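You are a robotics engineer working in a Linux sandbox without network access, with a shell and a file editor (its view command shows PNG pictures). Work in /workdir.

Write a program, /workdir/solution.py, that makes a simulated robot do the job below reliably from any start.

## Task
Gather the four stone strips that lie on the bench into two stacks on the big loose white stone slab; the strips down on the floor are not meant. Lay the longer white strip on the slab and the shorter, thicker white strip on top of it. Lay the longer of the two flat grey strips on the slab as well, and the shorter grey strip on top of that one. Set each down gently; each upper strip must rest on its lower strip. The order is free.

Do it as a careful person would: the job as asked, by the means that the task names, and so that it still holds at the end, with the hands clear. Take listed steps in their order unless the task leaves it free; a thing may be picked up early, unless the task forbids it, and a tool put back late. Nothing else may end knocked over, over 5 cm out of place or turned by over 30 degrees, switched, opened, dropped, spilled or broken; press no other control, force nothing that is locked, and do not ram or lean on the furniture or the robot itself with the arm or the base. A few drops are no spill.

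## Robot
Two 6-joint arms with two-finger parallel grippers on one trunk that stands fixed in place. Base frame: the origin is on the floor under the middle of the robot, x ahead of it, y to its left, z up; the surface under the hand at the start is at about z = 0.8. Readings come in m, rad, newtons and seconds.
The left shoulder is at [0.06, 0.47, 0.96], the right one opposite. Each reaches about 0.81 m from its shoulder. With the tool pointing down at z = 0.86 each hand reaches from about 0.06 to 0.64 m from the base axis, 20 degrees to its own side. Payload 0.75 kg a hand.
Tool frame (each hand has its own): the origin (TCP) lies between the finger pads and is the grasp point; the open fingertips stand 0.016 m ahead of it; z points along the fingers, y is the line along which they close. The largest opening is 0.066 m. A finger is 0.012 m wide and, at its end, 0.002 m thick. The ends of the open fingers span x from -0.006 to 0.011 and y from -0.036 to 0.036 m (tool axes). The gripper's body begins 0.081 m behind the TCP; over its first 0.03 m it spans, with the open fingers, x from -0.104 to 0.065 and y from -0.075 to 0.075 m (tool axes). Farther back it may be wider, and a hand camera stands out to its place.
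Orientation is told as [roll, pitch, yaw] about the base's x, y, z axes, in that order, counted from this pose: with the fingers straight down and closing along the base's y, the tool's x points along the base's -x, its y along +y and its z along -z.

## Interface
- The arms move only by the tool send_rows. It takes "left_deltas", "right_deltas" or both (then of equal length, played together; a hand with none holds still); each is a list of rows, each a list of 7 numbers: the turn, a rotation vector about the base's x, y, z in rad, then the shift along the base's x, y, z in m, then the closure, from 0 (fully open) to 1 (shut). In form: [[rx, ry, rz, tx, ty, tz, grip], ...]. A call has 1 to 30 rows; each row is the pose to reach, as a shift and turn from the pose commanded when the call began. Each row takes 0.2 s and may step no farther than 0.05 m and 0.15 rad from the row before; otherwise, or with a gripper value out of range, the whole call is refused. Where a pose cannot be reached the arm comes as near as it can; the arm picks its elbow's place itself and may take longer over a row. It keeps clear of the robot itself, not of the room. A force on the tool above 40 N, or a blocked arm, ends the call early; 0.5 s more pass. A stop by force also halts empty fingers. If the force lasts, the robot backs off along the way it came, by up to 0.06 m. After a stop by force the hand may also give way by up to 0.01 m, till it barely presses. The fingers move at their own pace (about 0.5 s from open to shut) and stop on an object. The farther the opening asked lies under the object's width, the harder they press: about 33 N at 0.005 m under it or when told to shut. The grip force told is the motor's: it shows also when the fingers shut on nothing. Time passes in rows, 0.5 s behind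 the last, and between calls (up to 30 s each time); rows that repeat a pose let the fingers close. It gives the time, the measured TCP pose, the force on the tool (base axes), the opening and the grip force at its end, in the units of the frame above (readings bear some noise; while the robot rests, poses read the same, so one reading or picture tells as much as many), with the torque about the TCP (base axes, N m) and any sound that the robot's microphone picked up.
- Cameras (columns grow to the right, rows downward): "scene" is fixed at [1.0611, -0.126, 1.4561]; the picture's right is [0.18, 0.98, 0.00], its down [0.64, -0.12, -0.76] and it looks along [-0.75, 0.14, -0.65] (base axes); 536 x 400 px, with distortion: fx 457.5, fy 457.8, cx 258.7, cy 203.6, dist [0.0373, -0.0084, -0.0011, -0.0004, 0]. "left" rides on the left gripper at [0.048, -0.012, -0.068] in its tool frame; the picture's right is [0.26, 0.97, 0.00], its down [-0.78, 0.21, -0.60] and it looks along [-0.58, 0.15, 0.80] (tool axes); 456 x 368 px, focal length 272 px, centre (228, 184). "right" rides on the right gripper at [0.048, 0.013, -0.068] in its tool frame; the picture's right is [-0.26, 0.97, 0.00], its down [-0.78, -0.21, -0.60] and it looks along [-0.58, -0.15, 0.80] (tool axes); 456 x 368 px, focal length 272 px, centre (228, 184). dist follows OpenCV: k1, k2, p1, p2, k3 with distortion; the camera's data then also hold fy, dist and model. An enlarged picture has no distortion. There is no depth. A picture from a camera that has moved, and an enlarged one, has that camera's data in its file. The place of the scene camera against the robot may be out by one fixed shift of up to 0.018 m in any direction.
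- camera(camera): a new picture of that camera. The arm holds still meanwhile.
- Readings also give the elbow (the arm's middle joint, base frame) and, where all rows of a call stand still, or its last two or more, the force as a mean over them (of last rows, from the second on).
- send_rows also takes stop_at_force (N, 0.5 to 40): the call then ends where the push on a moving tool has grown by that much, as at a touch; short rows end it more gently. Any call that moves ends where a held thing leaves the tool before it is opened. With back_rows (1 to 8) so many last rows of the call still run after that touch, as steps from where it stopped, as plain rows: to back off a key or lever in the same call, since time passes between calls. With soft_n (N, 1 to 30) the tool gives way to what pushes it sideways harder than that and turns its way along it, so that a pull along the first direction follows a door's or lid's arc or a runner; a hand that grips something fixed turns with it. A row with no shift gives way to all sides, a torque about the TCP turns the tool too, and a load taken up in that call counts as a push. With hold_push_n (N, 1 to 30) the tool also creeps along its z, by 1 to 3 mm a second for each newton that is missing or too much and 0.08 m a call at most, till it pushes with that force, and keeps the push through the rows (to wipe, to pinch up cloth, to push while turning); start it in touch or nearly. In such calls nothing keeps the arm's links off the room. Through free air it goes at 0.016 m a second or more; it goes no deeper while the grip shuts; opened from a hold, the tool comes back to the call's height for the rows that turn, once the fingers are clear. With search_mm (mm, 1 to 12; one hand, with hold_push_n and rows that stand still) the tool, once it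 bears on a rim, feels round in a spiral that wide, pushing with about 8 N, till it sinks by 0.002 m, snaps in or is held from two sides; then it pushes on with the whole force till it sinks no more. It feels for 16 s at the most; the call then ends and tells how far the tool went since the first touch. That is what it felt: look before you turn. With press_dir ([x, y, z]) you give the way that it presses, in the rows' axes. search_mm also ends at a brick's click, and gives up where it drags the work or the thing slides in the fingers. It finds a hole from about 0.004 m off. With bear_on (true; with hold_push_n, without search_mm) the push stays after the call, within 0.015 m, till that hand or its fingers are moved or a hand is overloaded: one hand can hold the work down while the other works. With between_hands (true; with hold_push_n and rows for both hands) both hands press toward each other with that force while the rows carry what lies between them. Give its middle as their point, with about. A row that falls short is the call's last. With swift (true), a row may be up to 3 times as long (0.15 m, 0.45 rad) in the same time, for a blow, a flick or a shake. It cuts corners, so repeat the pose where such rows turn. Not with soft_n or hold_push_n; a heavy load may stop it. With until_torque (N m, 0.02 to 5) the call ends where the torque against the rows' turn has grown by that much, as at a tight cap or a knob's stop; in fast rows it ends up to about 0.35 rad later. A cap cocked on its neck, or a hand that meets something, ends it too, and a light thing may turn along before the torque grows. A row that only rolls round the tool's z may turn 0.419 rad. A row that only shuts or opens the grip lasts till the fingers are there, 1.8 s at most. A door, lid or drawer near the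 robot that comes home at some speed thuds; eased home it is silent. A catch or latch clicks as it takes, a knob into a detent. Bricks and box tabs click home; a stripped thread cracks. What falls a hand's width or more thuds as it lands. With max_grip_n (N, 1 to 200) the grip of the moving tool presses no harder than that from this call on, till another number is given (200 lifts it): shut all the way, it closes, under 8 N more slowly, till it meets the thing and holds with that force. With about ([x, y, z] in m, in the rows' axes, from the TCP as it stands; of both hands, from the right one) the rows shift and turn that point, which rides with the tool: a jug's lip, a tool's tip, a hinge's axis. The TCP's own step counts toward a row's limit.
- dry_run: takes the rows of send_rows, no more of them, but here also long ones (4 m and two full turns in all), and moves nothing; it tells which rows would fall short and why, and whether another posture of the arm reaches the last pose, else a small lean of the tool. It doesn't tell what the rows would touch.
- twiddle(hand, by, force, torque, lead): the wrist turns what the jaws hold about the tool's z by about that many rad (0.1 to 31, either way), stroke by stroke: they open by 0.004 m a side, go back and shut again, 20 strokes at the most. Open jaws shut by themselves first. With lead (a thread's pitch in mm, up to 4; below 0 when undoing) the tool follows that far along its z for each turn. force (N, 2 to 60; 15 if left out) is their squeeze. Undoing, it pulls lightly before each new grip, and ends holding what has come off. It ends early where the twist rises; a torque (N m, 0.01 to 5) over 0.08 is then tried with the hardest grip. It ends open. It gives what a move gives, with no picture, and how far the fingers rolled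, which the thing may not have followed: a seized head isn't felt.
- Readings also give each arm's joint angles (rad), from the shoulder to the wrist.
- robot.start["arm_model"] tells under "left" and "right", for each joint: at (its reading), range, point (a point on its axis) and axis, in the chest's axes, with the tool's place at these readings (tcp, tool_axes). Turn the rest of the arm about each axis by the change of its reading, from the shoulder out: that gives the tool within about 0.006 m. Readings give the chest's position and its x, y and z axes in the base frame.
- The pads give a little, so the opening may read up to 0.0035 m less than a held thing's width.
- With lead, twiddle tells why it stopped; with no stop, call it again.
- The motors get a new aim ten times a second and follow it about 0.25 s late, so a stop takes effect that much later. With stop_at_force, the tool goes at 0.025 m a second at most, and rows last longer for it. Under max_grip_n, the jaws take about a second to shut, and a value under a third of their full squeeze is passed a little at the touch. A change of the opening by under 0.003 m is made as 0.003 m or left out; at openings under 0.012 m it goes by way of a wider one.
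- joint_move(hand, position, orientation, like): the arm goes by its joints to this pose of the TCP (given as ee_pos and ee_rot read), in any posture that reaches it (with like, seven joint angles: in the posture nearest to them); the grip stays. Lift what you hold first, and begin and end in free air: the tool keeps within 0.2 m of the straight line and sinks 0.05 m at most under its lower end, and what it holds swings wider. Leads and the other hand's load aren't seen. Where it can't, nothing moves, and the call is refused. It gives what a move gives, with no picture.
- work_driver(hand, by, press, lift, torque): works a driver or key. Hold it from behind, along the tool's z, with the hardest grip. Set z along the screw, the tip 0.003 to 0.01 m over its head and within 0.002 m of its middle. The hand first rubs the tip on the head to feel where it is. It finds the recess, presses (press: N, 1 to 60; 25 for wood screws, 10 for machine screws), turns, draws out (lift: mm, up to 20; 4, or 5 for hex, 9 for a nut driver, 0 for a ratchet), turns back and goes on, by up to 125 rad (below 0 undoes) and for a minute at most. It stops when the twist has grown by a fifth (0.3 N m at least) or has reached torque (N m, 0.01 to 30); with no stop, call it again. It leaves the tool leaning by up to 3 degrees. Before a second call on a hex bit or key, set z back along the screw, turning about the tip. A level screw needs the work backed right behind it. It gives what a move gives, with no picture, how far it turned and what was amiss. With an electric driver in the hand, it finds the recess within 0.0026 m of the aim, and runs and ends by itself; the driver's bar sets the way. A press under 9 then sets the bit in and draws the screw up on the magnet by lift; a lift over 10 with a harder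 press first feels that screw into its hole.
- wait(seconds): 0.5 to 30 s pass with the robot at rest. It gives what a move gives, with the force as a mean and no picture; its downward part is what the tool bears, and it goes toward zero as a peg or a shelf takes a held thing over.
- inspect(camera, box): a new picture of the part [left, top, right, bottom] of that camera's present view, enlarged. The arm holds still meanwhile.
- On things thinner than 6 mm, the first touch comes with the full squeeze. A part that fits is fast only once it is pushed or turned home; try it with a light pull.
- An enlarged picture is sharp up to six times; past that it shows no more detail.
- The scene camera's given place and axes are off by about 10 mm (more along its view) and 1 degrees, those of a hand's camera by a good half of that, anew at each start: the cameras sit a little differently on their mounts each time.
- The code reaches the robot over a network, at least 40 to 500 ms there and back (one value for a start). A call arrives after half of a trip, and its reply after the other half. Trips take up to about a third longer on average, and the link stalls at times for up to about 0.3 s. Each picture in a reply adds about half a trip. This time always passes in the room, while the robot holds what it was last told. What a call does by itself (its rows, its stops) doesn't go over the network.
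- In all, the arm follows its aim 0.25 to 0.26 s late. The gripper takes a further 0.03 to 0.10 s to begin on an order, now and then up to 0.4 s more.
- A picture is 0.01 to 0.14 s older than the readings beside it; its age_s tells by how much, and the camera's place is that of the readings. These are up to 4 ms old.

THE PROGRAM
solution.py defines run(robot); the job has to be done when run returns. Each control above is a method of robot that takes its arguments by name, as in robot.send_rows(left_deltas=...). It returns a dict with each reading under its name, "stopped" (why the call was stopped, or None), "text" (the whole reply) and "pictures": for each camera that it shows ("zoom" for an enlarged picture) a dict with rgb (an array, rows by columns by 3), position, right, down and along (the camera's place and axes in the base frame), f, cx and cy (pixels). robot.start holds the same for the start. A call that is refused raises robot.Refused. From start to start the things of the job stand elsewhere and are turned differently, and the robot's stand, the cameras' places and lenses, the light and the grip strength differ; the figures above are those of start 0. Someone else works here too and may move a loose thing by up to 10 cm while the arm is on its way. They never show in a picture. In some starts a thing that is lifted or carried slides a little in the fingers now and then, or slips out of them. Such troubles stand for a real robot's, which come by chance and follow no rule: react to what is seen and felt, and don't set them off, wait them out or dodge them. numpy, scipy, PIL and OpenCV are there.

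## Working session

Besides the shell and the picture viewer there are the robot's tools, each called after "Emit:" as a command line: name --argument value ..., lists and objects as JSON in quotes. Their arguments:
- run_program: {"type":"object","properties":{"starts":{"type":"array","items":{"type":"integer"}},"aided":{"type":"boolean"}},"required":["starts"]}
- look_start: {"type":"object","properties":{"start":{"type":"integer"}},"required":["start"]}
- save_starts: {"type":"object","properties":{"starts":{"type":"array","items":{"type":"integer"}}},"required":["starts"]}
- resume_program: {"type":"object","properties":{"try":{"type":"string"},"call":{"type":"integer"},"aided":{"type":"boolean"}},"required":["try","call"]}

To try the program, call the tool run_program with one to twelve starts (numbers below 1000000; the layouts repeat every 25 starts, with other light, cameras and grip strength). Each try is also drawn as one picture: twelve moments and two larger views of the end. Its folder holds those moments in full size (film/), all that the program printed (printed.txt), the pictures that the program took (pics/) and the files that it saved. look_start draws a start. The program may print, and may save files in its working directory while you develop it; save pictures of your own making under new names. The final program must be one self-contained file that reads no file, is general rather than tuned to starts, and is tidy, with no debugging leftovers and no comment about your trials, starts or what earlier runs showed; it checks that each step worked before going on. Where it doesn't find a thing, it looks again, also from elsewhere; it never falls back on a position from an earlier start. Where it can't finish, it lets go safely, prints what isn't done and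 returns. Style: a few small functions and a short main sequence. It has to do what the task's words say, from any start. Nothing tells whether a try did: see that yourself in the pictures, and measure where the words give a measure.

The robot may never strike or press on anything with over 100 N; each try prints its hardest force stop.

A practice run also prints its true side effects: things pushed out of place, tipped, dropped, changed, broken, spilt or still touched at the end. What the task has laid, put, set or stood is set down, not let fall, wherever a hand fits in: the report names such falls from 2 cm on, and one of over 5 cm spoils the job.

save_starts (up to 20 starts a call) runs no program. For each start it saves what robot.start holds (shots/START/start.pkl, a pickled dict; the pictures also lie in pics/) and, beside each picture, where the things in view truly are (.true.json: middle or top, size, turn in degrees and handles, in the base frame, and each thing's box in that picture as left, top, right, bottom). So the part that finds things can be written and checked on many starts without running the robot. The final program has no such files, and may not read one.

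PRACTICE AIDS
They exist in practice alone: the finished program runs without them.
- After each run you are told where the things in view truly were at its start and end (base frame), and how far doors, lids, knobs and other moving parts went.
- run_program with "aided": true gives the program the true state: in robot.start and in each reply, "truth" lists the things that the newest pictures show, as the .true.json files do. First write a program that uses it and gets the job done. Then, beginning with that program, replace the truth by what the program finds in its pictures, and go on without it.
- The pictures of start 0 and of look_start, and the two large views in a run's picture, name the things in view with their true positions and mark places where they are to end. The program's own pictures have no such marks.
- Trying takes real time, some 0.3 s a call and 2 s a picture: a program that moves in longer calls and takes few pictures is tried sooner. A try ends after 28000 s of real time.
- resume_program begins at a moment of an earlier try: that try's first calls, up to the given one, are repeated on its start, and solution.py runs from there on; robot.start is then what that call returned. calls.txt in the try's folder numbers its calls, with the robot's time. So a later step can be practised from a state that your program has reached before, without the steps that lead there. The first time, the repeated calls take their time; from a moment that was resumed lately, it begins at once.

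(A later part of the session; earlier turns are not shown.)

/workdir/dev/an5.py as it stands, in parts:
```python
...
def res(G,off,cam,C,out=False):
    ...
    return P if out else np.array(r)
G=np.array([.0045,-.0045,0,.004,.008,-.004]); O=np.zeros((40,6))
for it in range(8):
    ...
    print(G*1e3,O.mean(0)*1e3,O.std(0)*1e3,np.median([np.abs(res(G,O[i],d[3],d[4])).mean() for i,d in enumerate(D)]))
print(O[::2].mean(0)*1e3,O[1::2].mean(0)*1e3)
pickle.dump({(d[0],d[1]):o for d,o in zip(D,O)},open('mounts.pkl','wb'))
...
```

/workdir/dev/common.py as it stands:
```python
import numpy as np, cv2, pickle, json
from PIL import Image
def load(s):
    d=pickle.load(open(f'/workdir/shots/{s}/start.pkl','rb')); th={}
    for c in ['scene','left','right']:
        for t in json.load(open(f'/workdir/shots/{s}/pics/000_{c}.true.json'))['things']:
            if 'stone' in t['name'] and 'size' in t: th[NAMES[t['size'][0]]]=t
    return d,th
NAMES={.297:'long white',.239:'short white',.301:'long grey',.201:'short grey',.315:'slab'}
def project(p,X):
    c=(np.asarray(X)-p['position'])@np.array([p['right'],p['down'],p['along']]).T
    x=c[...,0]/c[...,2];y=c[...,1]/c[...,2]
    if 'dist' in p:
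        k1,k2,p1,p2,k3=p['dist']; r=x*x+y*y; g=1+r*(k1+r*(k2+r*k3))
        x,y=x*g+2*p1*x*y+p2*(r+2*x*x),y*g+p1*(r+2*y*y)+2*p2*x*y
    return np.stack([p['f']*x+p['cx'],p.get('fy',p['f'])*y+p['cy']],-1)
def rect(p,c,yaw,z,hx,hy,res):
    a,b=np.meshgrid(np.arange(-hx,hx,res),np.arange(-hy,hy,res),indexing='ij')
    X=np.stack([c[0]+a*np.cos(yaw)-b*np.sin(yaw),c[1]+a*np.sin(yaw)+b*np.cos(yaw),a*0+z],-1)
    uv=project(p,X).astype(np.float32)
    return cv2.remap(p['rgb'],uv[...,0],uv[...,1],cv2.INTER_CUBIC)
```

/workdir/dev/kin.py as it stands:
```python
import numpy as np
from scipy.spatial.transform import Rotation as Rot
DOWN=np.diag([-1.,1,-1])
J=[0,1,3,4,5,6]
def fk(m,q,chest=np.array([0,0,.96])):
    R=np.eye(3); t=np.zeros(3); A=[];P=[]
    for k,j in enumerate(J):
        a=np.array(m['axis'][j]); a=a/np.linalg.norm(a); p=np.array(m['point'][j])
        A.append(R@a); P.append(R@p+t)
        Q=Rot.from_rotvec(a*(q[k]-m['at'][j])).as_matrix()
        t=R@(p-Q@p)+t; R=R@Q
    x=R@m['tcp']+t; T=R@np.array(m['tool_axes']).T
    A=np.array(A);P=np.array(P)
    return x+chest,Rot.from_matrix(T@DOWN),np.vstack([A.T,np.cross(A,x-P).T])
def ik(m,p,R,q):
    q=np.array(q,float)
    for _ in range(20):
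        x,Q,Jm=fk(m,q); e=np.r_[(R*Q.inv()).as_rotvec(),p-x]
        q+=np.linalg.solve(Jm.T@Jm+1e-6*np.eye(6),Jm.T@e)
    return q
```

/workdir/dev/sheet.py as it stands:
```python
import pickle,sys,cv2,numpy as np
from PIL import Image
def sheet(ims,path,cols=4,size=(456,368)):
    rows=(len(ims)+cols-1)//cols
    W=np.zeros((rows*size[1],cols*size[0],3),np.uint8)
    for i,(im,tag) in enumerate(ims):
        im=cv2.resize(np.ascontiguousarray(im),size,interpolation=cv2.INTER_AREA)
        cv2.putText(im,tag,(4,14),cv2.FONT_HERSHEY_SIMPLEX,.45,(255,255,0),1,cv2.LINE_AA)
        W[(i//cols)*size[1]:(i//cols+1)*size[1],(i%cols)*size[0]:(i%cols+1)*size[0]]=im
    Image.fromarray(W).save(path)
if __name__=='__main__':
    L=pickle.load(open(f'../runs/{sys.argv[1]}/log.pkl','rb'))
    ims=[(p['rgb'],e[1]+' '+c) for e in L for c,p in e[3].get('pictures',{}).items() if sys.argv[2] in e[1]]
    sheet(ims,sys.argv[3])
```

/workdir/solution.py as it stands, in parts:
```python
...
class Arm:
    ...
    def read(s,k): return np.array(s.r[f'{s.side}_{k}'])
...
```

View /tmp/a.png

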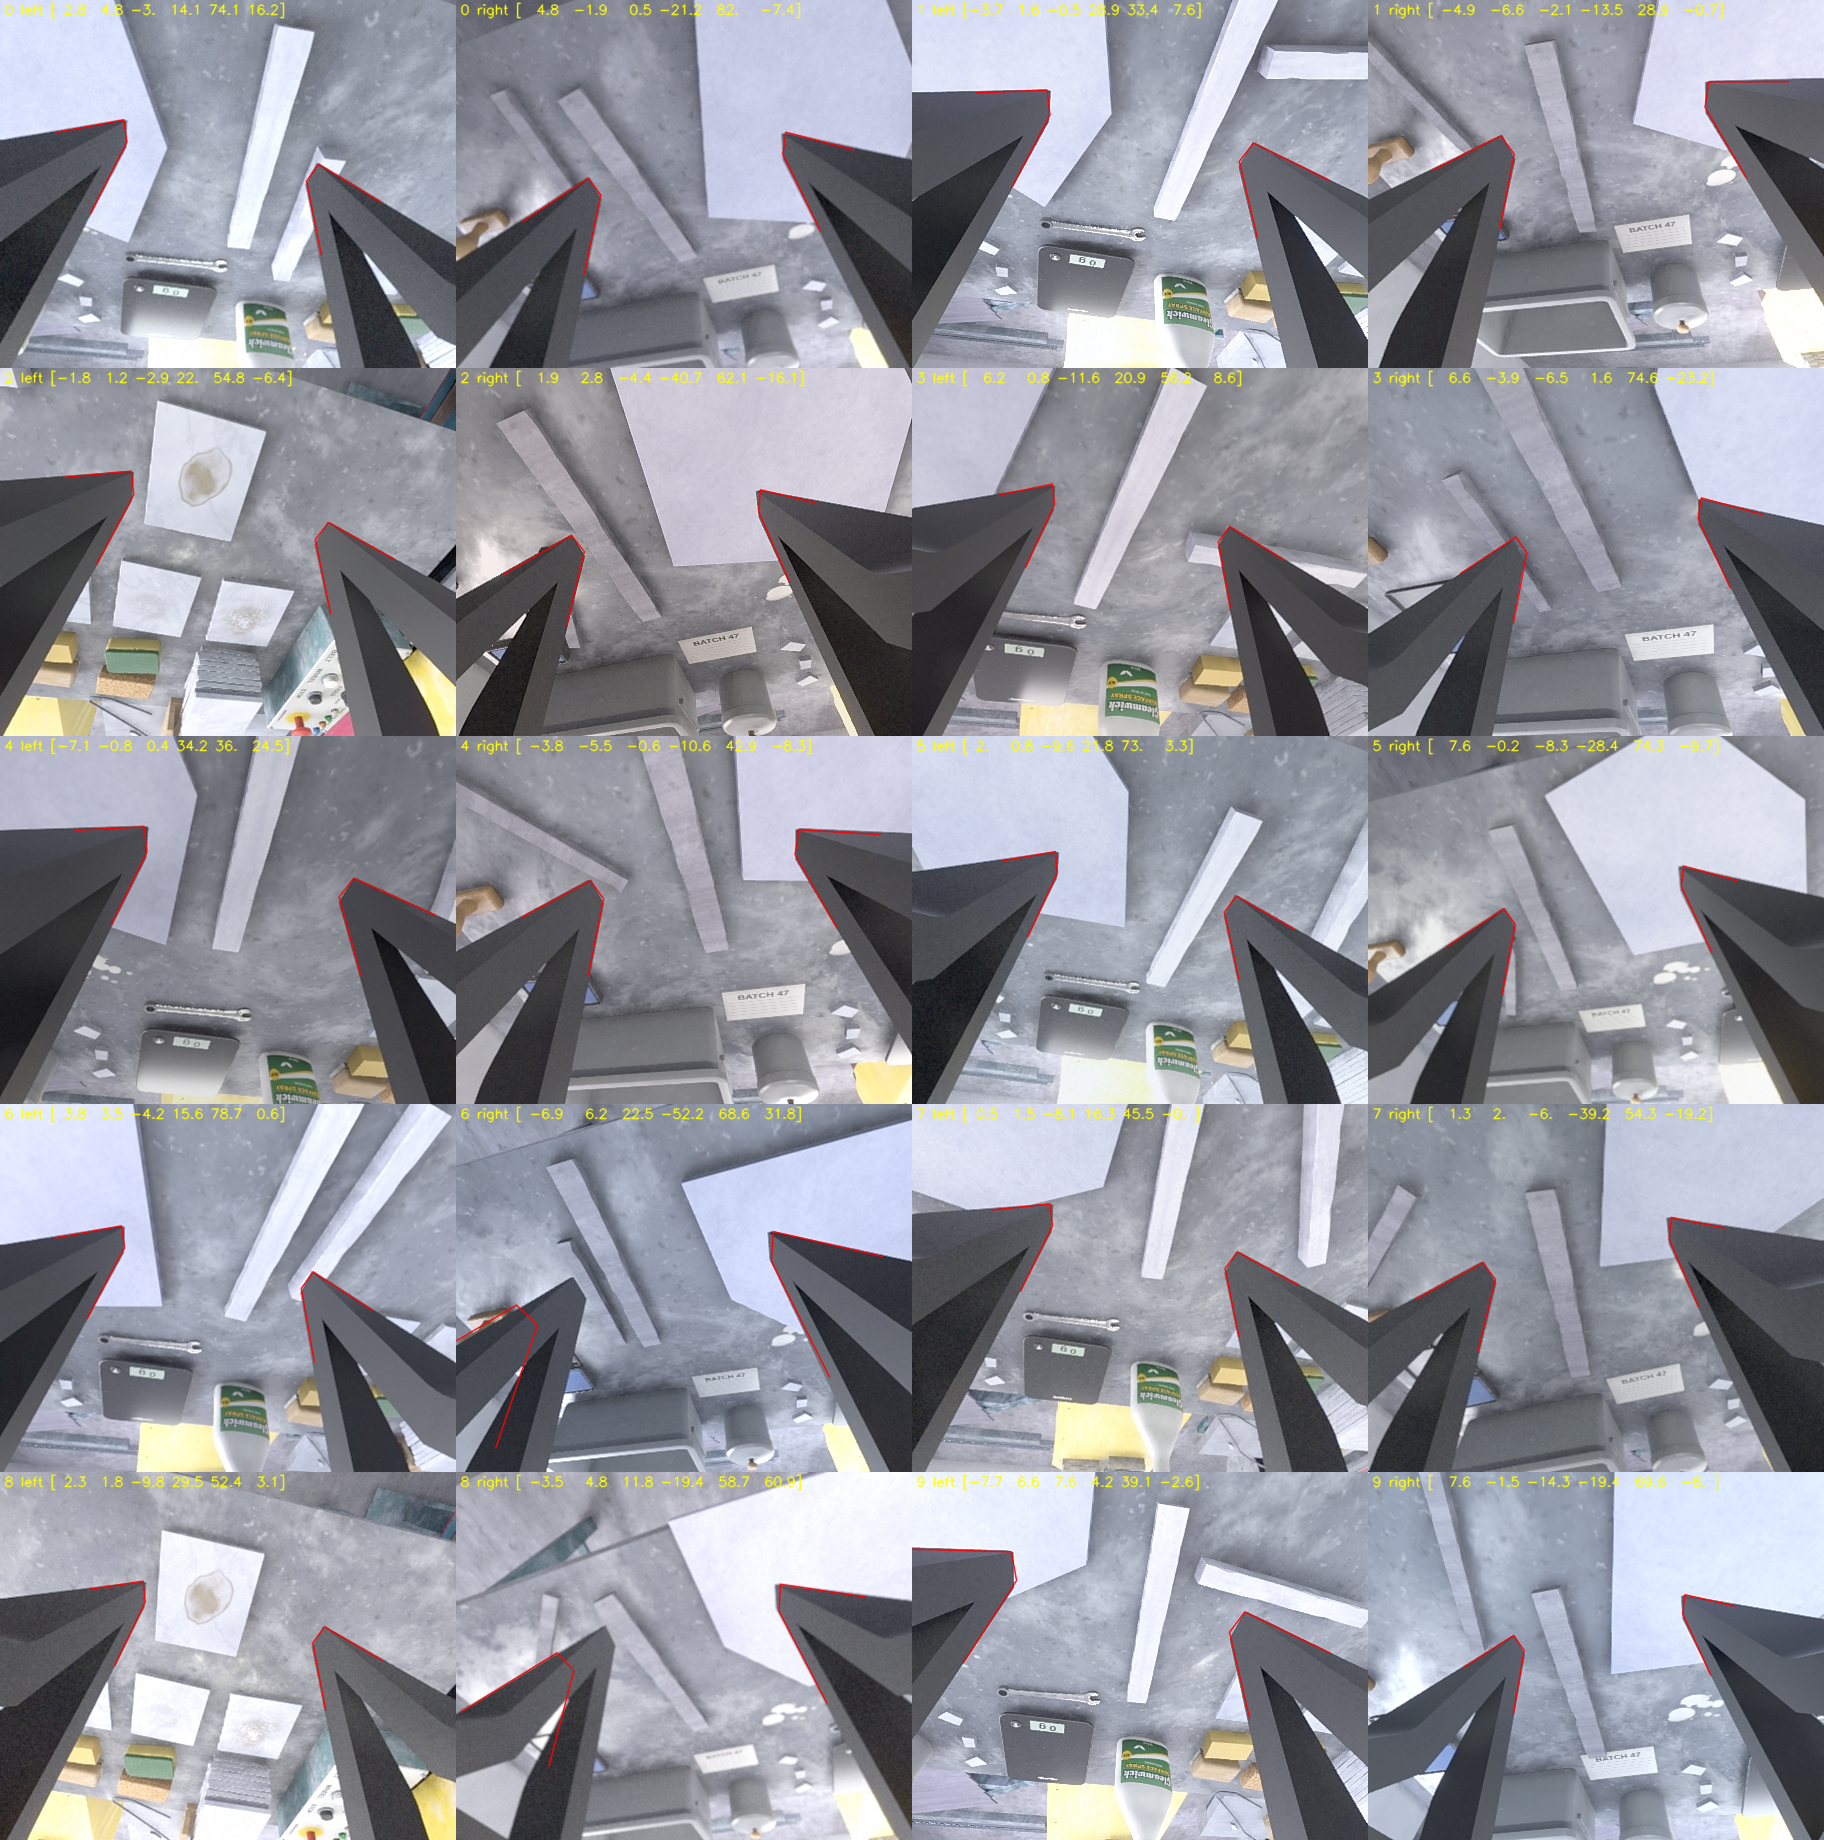

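```bash
cd /workdir/dev; python3 - <<'EOF'
s=open('an5.py').read()
a=s.index('G=np.array([.0045'); b=s.index('print(O[::2]')
s=s[:a]+'''G=np.array([.0075,-.0005,0.0014,.0064,.0055,-.0076]); O=np.zeros((40,6)); z3=np.zeros(3)
for it in range(6):
    for i,(s,h,im,cam,C) in enumerate(D):
        best=None
        for o0 in ([O[i,:3]] if it>1 else [np.r_[a,b,c] for a in(-.007,0,.007) for b in (-.007,0,.007) for c in(-.005,.005)]):
            f=least_squares(lambda o:np.r_[res(G,np.r_[o,z3],cam,C),o/.005],o0,loss='soft_l1',x_scale=.001,max_nfev=15)
            if best is None or f.cost<best.cost: best=f
        O[i,:3]=best.x
    e=np.array([np.abs(res(G,O[i],d[3],d[4])).mean() for i,d in enumerate(D)]); ok=e<1.5
    m=O[ok,0].mean(); G[:2]-=m; O[:,0]-=m
    G=least_squares(lambda G:np.concatenate([res(G,O[i],d[3],d[4]) for i,d in enumerate(D) if ok[i]]),G,loss='soft_l1',x_scale=.001,max_nfev=8).x
    print(G*1e3,O[ok].mean(0)*1e3,O[ok].std(0)*1e3,np.median(e),ok.sum())
'''+s[b:]
open('an5.py','w').write(s)
EOF
time python3 an5.py
```

```text
[ 7.7 -0.4  1.   7.9  7.1 -5.8] [-0.   0.1 -2.5  0.   0.   0. ] [5.1 3.4 5.4 0.  0.  0. ] 1.3137637873985253 30
[ 7.4 -0.7  1.   7.9  7.1 -5.8] [-0.   0.8 -1.1  0.   0.   0. ] [5.2 3.5 5.3 0.  0.  0. ] 0.7959477385130214 40
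[ 7.4 -0.7  1.   7.9  7.1 -5.8] [ 0.   0.8 -1.1  0.   0.   0. ] [5.2 3.5 5.3 0.  0.  0. ] 0.7959193424479778 40
[ 7.4 -0.7  1.   7.9  7.1 -5.8] [ 0.   0.8 -1.1  0.   0.   0. ] [5.2 3.5 5.3 0.  0.  0. ] 0.7959278114052646 40
[ 7.4 -0.7  1.   7.9  7.1 -5.8] [ 0.   0.8 -1.1  0.   0.   0. ] [5.2 3.5 5.3 0.  0.  0. ] 0.795928284458842 40
[ 7.4 -0.7  1.   7.9  7.1 -5.8] [ 0.   0.8 -1.1  0.   0.   0. ] [5.2 3.5 5.3 0.  0.  0. ] 0.795928283765 40
[-1.1  1.3 -0.8  0.   0.   0. ] [ 1.1  0.3 -1.5  0.   0.   0. ]
real	0m51.006s
user	0m50.997s
sys	0m0.100s
```

```bash
cd /workdir/dev; cat > vis1.py <<'EOF'
import numpy as np, cv2
from scipy.spatial.transform import Rotation as Rot
def box(l,w): return np.array([(l,w),(-l,w),(-l,-w),(l,-w)])/2
SHAPES={'slab':(np.array([(0.156,0.127),(-0.116,0.127),(-0.158,-0.125),(0.024,-0.127),(0.158,-0.033)]),.015),
 'long white':(box(.297,.034),.02),'short white':(box(.239,.026),.03),'long grey':(box(.301,.034),.012),'short grey':(box(.201,.02),.012)}
class View:
    def __init__(s,p):
        rgb=p['rgb']; s.K=np.array([[p['f'],0,p['cx']],[0,p['f'],p['cy']],[0,0,1]])
        if 'dist' in p:
            K0=s.K.copy(); K0[1,1]=p['fy']; rgb=cv2.undistort(rgb,K0,p['dist'],None,s.K)
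        s.rgb=rgb; s.R=np.array([p['right'],p['down'],p['along']]); s.pos=np.array(p['position'])
        g=np.log(cv2.GaussianBlur(rgb.astype(np.float32),(0,0),.8)+10)
        s.img=np.dstack([g.mean(2),3*(g[...,0]-g[...,1]),3*(g[...,2]-g[...,1]),np.ones(g.shape[:2],np.float32)])
    def project(s,X):
        u=(X-s.pos)@(s.K@s.R).T; return u[...,:2]/u[...,2:]
    def hide(s,uv,grow=4):
        m=np.zeros(s.img.shape[:2],np.uint8); cv2.fillConvexPoly(m,cv2.convexHull(np.int32(uv)),1)
        s.img[cv2.dilate(m,np.ones((2*grow+1,)*2))>0]=0
    def sample(s,R,t,P):
        M=np.float32(s.K@s.R@np.concatenate([R,(t-s.pos)[...,None]],-1))
        u=(M.reshape(-1,4)@np.float32(np.c_[P.reshape(-1,3),np.ones(P.size//3)]).T).reshape(len(M),3,-1)
        w=1/np.maximum(u[:,2],1e-3)
        return cv2.remap(s.img,u[:,0]*w,u[:,1]*w,cv2.INTER_LINEAR).reshape(len(M),*P.shape[:-1],4)
def model(name,gap,k=4,seg=.04):
    poly,h=SHAPES[name]; P=[];N=[];W=[]
    for a,b in zip(poly,np.roll(poly,-1,0)):
        l=np.linalg.norm(b-a); n=np.array([b[1]-a[1],a[0]-b[0]])/l; m=max(1,round(l/seg))
        for f in ((np.arange(m*k)+1)/(m*k+1)).reshape(m,k):
            xy=a+f[:,None]*(b-a)-n*(.001 if m>1 and name!='slab' else 0)
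            P.append([[np.c_[xy+sg*gap*n,np.full(k,z)] for sg in(-1,1)] for z in(h,0)]); N.append(np.r_[n,0]); W.append(2 if m==1 else 1)
    return np.array(P).transpose(3,2,1,0,4),np.array(N),np.array(W,np.float32)   # k, side, level, seg
def evidence(view,mod,R,t):
    P,N,W=mod; S=view.sample(R,t,P).mean(1)
    d=S[:,0]-S[:,1]; e=np.sqrt(d[...,0]**2+d[...,1]**2+d[...,2]**2); e=e/(e+.1)
    seen=(S[:,0,...,3]+S[:,1,...,3]>1.999)
    eye=np.einsum('nji,nj->ni',R,view.pos-t); mid=P[:,:,0].mean((0,1))
    face=np.clip((eye@N.T-(mid*N).sum(1))/eye[:,2:]*mid[0,2]/.006,0,1)
    return e,seen,face
def score(view,mod,R,t,base=.35):
    e,seen,face=evidence(view,mod,R,t); e=(e-base)*seen; W=mod[2]
    return ((e[:,0]*(1-.4*face)+.6*face*e[:,1])@W)/W.sum()
def search(f,centre,spread,first=3000,keep=60,rounds=14,each=600,step=None,seed=0):
    rng=np.random.default_rng(seed); centre,spread=np.array(centre,float),np.array(spread,float)
    ev=lambda X:np.concatenate([f(x) for x in np.array_split(X,len(X)//2000+1)])
    X=centre+spread*rng.uniform(-1,1,(first,len(centre))); S=ev(X)
    for r in range(rounds):
        i=np.argsort(-S)[:max(6,int(keep*.8**r))]; X,S=X[i],S[i]
        a,b,c=rng.integers(len(X),size=(3,each))
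        Y=X[a]+rng.normal(size=(each,len(centre)))*step*.8**r*rng.uniform(0,1,(each,1))+(X[b]-X[c])*rng.uniform(0,1,(each,1))*(rng.random((each,1))<.4)
        X,S=np.r_[X,Y],np.r_[S,ev(Y)]
    return X[np.argmax(S)],S.max()
def rz(y): return Rot.from_rotvec(np.outer(y,[0,0,1])).as_matrix()
def draw(im,view,name,R,t,col=(255,0,0)):
    poly,h=SHAPES[name]
    for z,c in((0,(0,200,255)),(h,col)):
        X=np.c_[poly,np.full(len(poly),z)]@R.T+t
        Y=np.concatenate([np.linspace(a,b,20) for a,b in zip(X,np.roll(X,-1,0))]); ok=(Y-view.pos)@view.R[2]>.01
        uv=view.project(Y)
        for a,b,o in zip(uv[:-1],uv[1:],ok[:-1]&ok[1:]):
            if o and np.abs(a).max()<2000 and np.abs(b).max()<2000: cv2.line(im,tuple(np.int32(a*16)),tuple(np.int32(b*16)),c,1,cv2.LINE_AA,4)
def finger(w,sg,far=1):
    P=np.array([(.0153,.0081,-.014),(.0074,.001,.016),(-.0007,0,.016),(-.0065,0,-.014)])
    P[0]=P[1]+(P[0]-P[1])*far;P[3]=P[2]+(P[3]-P[2])*far
    return (P+[0,w/2,0])*[1,sg,1]
EOF
cat > an6.py <<'EOF'
# true hand-camera pose from the known things
from common import *
from vis1 import *
from kin import DOWN
from sheet import sheet
import sys,time
np.set_printoptions(linewidth=200,precision=1,suppress=True)
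M=pickle.load(open('mounts.pkl','rb'))
def one(p,r,h,th,mount,held=None):
    v=View(p); Rt=Rot.from_euler('xyz',r[h+'_ee_rot']).as_matrix()@DOWN; tt=np.array(r[h+'_ee_pos'])
    v.pos=v.pos+Rt@mount[:3]; tip=tt+Rt@[.003,0,.016]
    for sg in(-1,1): v.hide(v.project(finger(r[h+'_grip_width'],sg,2.5)@Rt.T+tt),5)
    T={n:(rz([np.radians(t['yaw'])])[0],np.array([*t['centre'][:2],t['foot_top_z'][0]])) for n,t in th.items()}
    T={n:x for n,x in T.items() if np.linalg.norm(x[1]-tt)<.5}
    def poses(X,n):
        Q=Rot.from_rotvec(-X[:,3:]).as_matrix(); R,t=T[n]
        return Q@R,np.einsum('nij,nj->ni',Q,t-tip-X[:,:3])+tip
    x=np.zeros(6)
    for gap,sp in((.007,1),(.0025,.25)):
        mods={n:model(n,gap) for n in T}
        f=lambda X:sum(score(v,mods[n],*poses(X,n))*(2 if n=='slab' else 1) for n in T)-.003*((X/[.01,.01,.005,.06,.06,.06])**2).sum(1)
        x,s=search(f,x,np.array([.015,.015,.008,.1,.1,.1])*sp,first=4000,rounds=20,step=np.array([.005,.005,.004,.03,.03,.03])*sp)
    im=v.rgb.copy()
    for n in T: R,t=poses(x[None],n); draw(im,v,n,R[0],t[0])
    return x,s,im
if __name__=='__main__':
  ims=[]
  for s in range(20):
    d,th=load(s)
    for h in('left','right'):
        x,sc,im=one(d['pictures'][h],d,h,th,M[s,h]); print(s,h,x[:3]*1e3,np.degrees(x[3:]),round(sc,2),flush=True); ims.append((im,f'{s} {h}'))
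  sheet(ims[:20],'/tmp/a.png')
EOF
time python3 an6.py
```

```text
0 left [0.4 1.  0.4] [ 0.6 -0.9  0.1] 1.15
0 right [-1.4 -6.6  5.3] [ 3.1  3.  -1.4] 1.02
1 left [ 3.3 -8.8  6.7] [ 0.3 -0.7 -0.1] 0.94
1 right [-4.7 12.2 -0.5] [-6.1 -4.8  0.8] 0.75
2 left [-2.6  5.4 -0.9] [ 3.9  1.6 -1.5] 0.06
2 right [-1.6  9.7  0.4] [ 2.7 -2.  -0.7] 0.88
3 left [ 0.6  4.4 -1. ] [ 2.  -0.7  1.4] 0.85
3 right [16.4 -0.9  4.2] [-1.8  0.  -2.3] 0.58
4 left [-0.   4.3  1. ] [-0.1  1.8 -1.3] 0.68
4 right [-6.5 14.1  5.9] [-6.6 -2.1  3.7] 0.64
5 left [ 1.5 -5.8  0.2] [-0.6 -1.6  1. ] 0.95
5 right [-4.9 -3.3 -2. ] [-0.  -0.7  2.6] 1.26
6 left [-3.8  3.3 -1. ] [ 0.2 -2.4 -1.5] 1.13
6 right [-4.5 -3.2  2.1] [ 1.9 -1.5  2.3] 1.36
7 left [ 3.8  0.7 -0.6] [ 0.8 -1.2 -0.8] 0.88
7 right [-3.8  2.3  3.8] [ 3.   1.9 -1.5] 0.97
8 left [ 0. -0.  0.] [-0. -0. -0.] -0.0
8 right [-7.5  0.5  3.8] [ 0.7 -2.7 -2.6] 0.98
9 left [1.2 9.1 2.9] [-1.1 -8.6  1.5] 0.2
9 right [-4.3 -3.7  4.8] [1.1 1.9 1.8] 1.0
10 left [-0.9  0.7  0.1] [-1.7 -0.3 -0.2] 1.34
10 right [ 4.1 -5.9  1.3] [-2.3 -1.2 -1.1] 0.89
11 left [-4.8 -6.3 -2.6] [-3.2 -0.  -2.7] 0.98
11 right [-7.5 -0.1  6.1] [ 2.6 -0.3  1. ] 0.63
12 left [-6.1  4.1 -0.4] [ 0.9 -2.9 -1.7] 0.78
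12 right [-10.7  12.7  10.7] [-2.7  3.  -0.2] 0.62
13 left [-13.2   7.5  -1.8] [-0.3 -0.9 -3.2] 1.12
13 right [-5.   9.7  3.3] [1.9 1.9 0.2] 0.66
14 left [10.2  4.1 -0.4] [-0.2  2.4 -0.3] 0.83
14 right [-1.6 15.   0.6] [-4.8 -1.6  5. ] 0.62
15 left [ 7.9 15.8  1. ] [ 7.9 -2.   4.1] 1.08
15 right [-11.   -4.7  -3.1] [-0.3 -3.5  5.3] 0.28
16 left [-2.9  0.5  0. ] [-1.2 -1.4  0.5] 1.18
16 right [-10.6   3.3  -0.2] [ 4.9 -0.1 -3.8] 0.8
17 left [-4.7  4.3 -0.3] [ 0.4  0.3 -0.9] 1.16
17 right [-3.3  2.7  2.3] [ 1.8 -0.5 -0.1] 0.98
18 left [-4.1 11.2  1.6] [-1.1  1.9 -1.6] 1.19
18 right [-4.2  1.7  1.7] [ 2.  -0.3  1.3] 1.17
19 left [-2.   2.9  3. ] [-2.7 -2.  -0.9] 0.2
19 right [-0.1  2.3  1. ] [ 0.2  1.9 -1.5] 1.13
real	0m27.027s
user	0m50.314s
sys	0m1.049s
```

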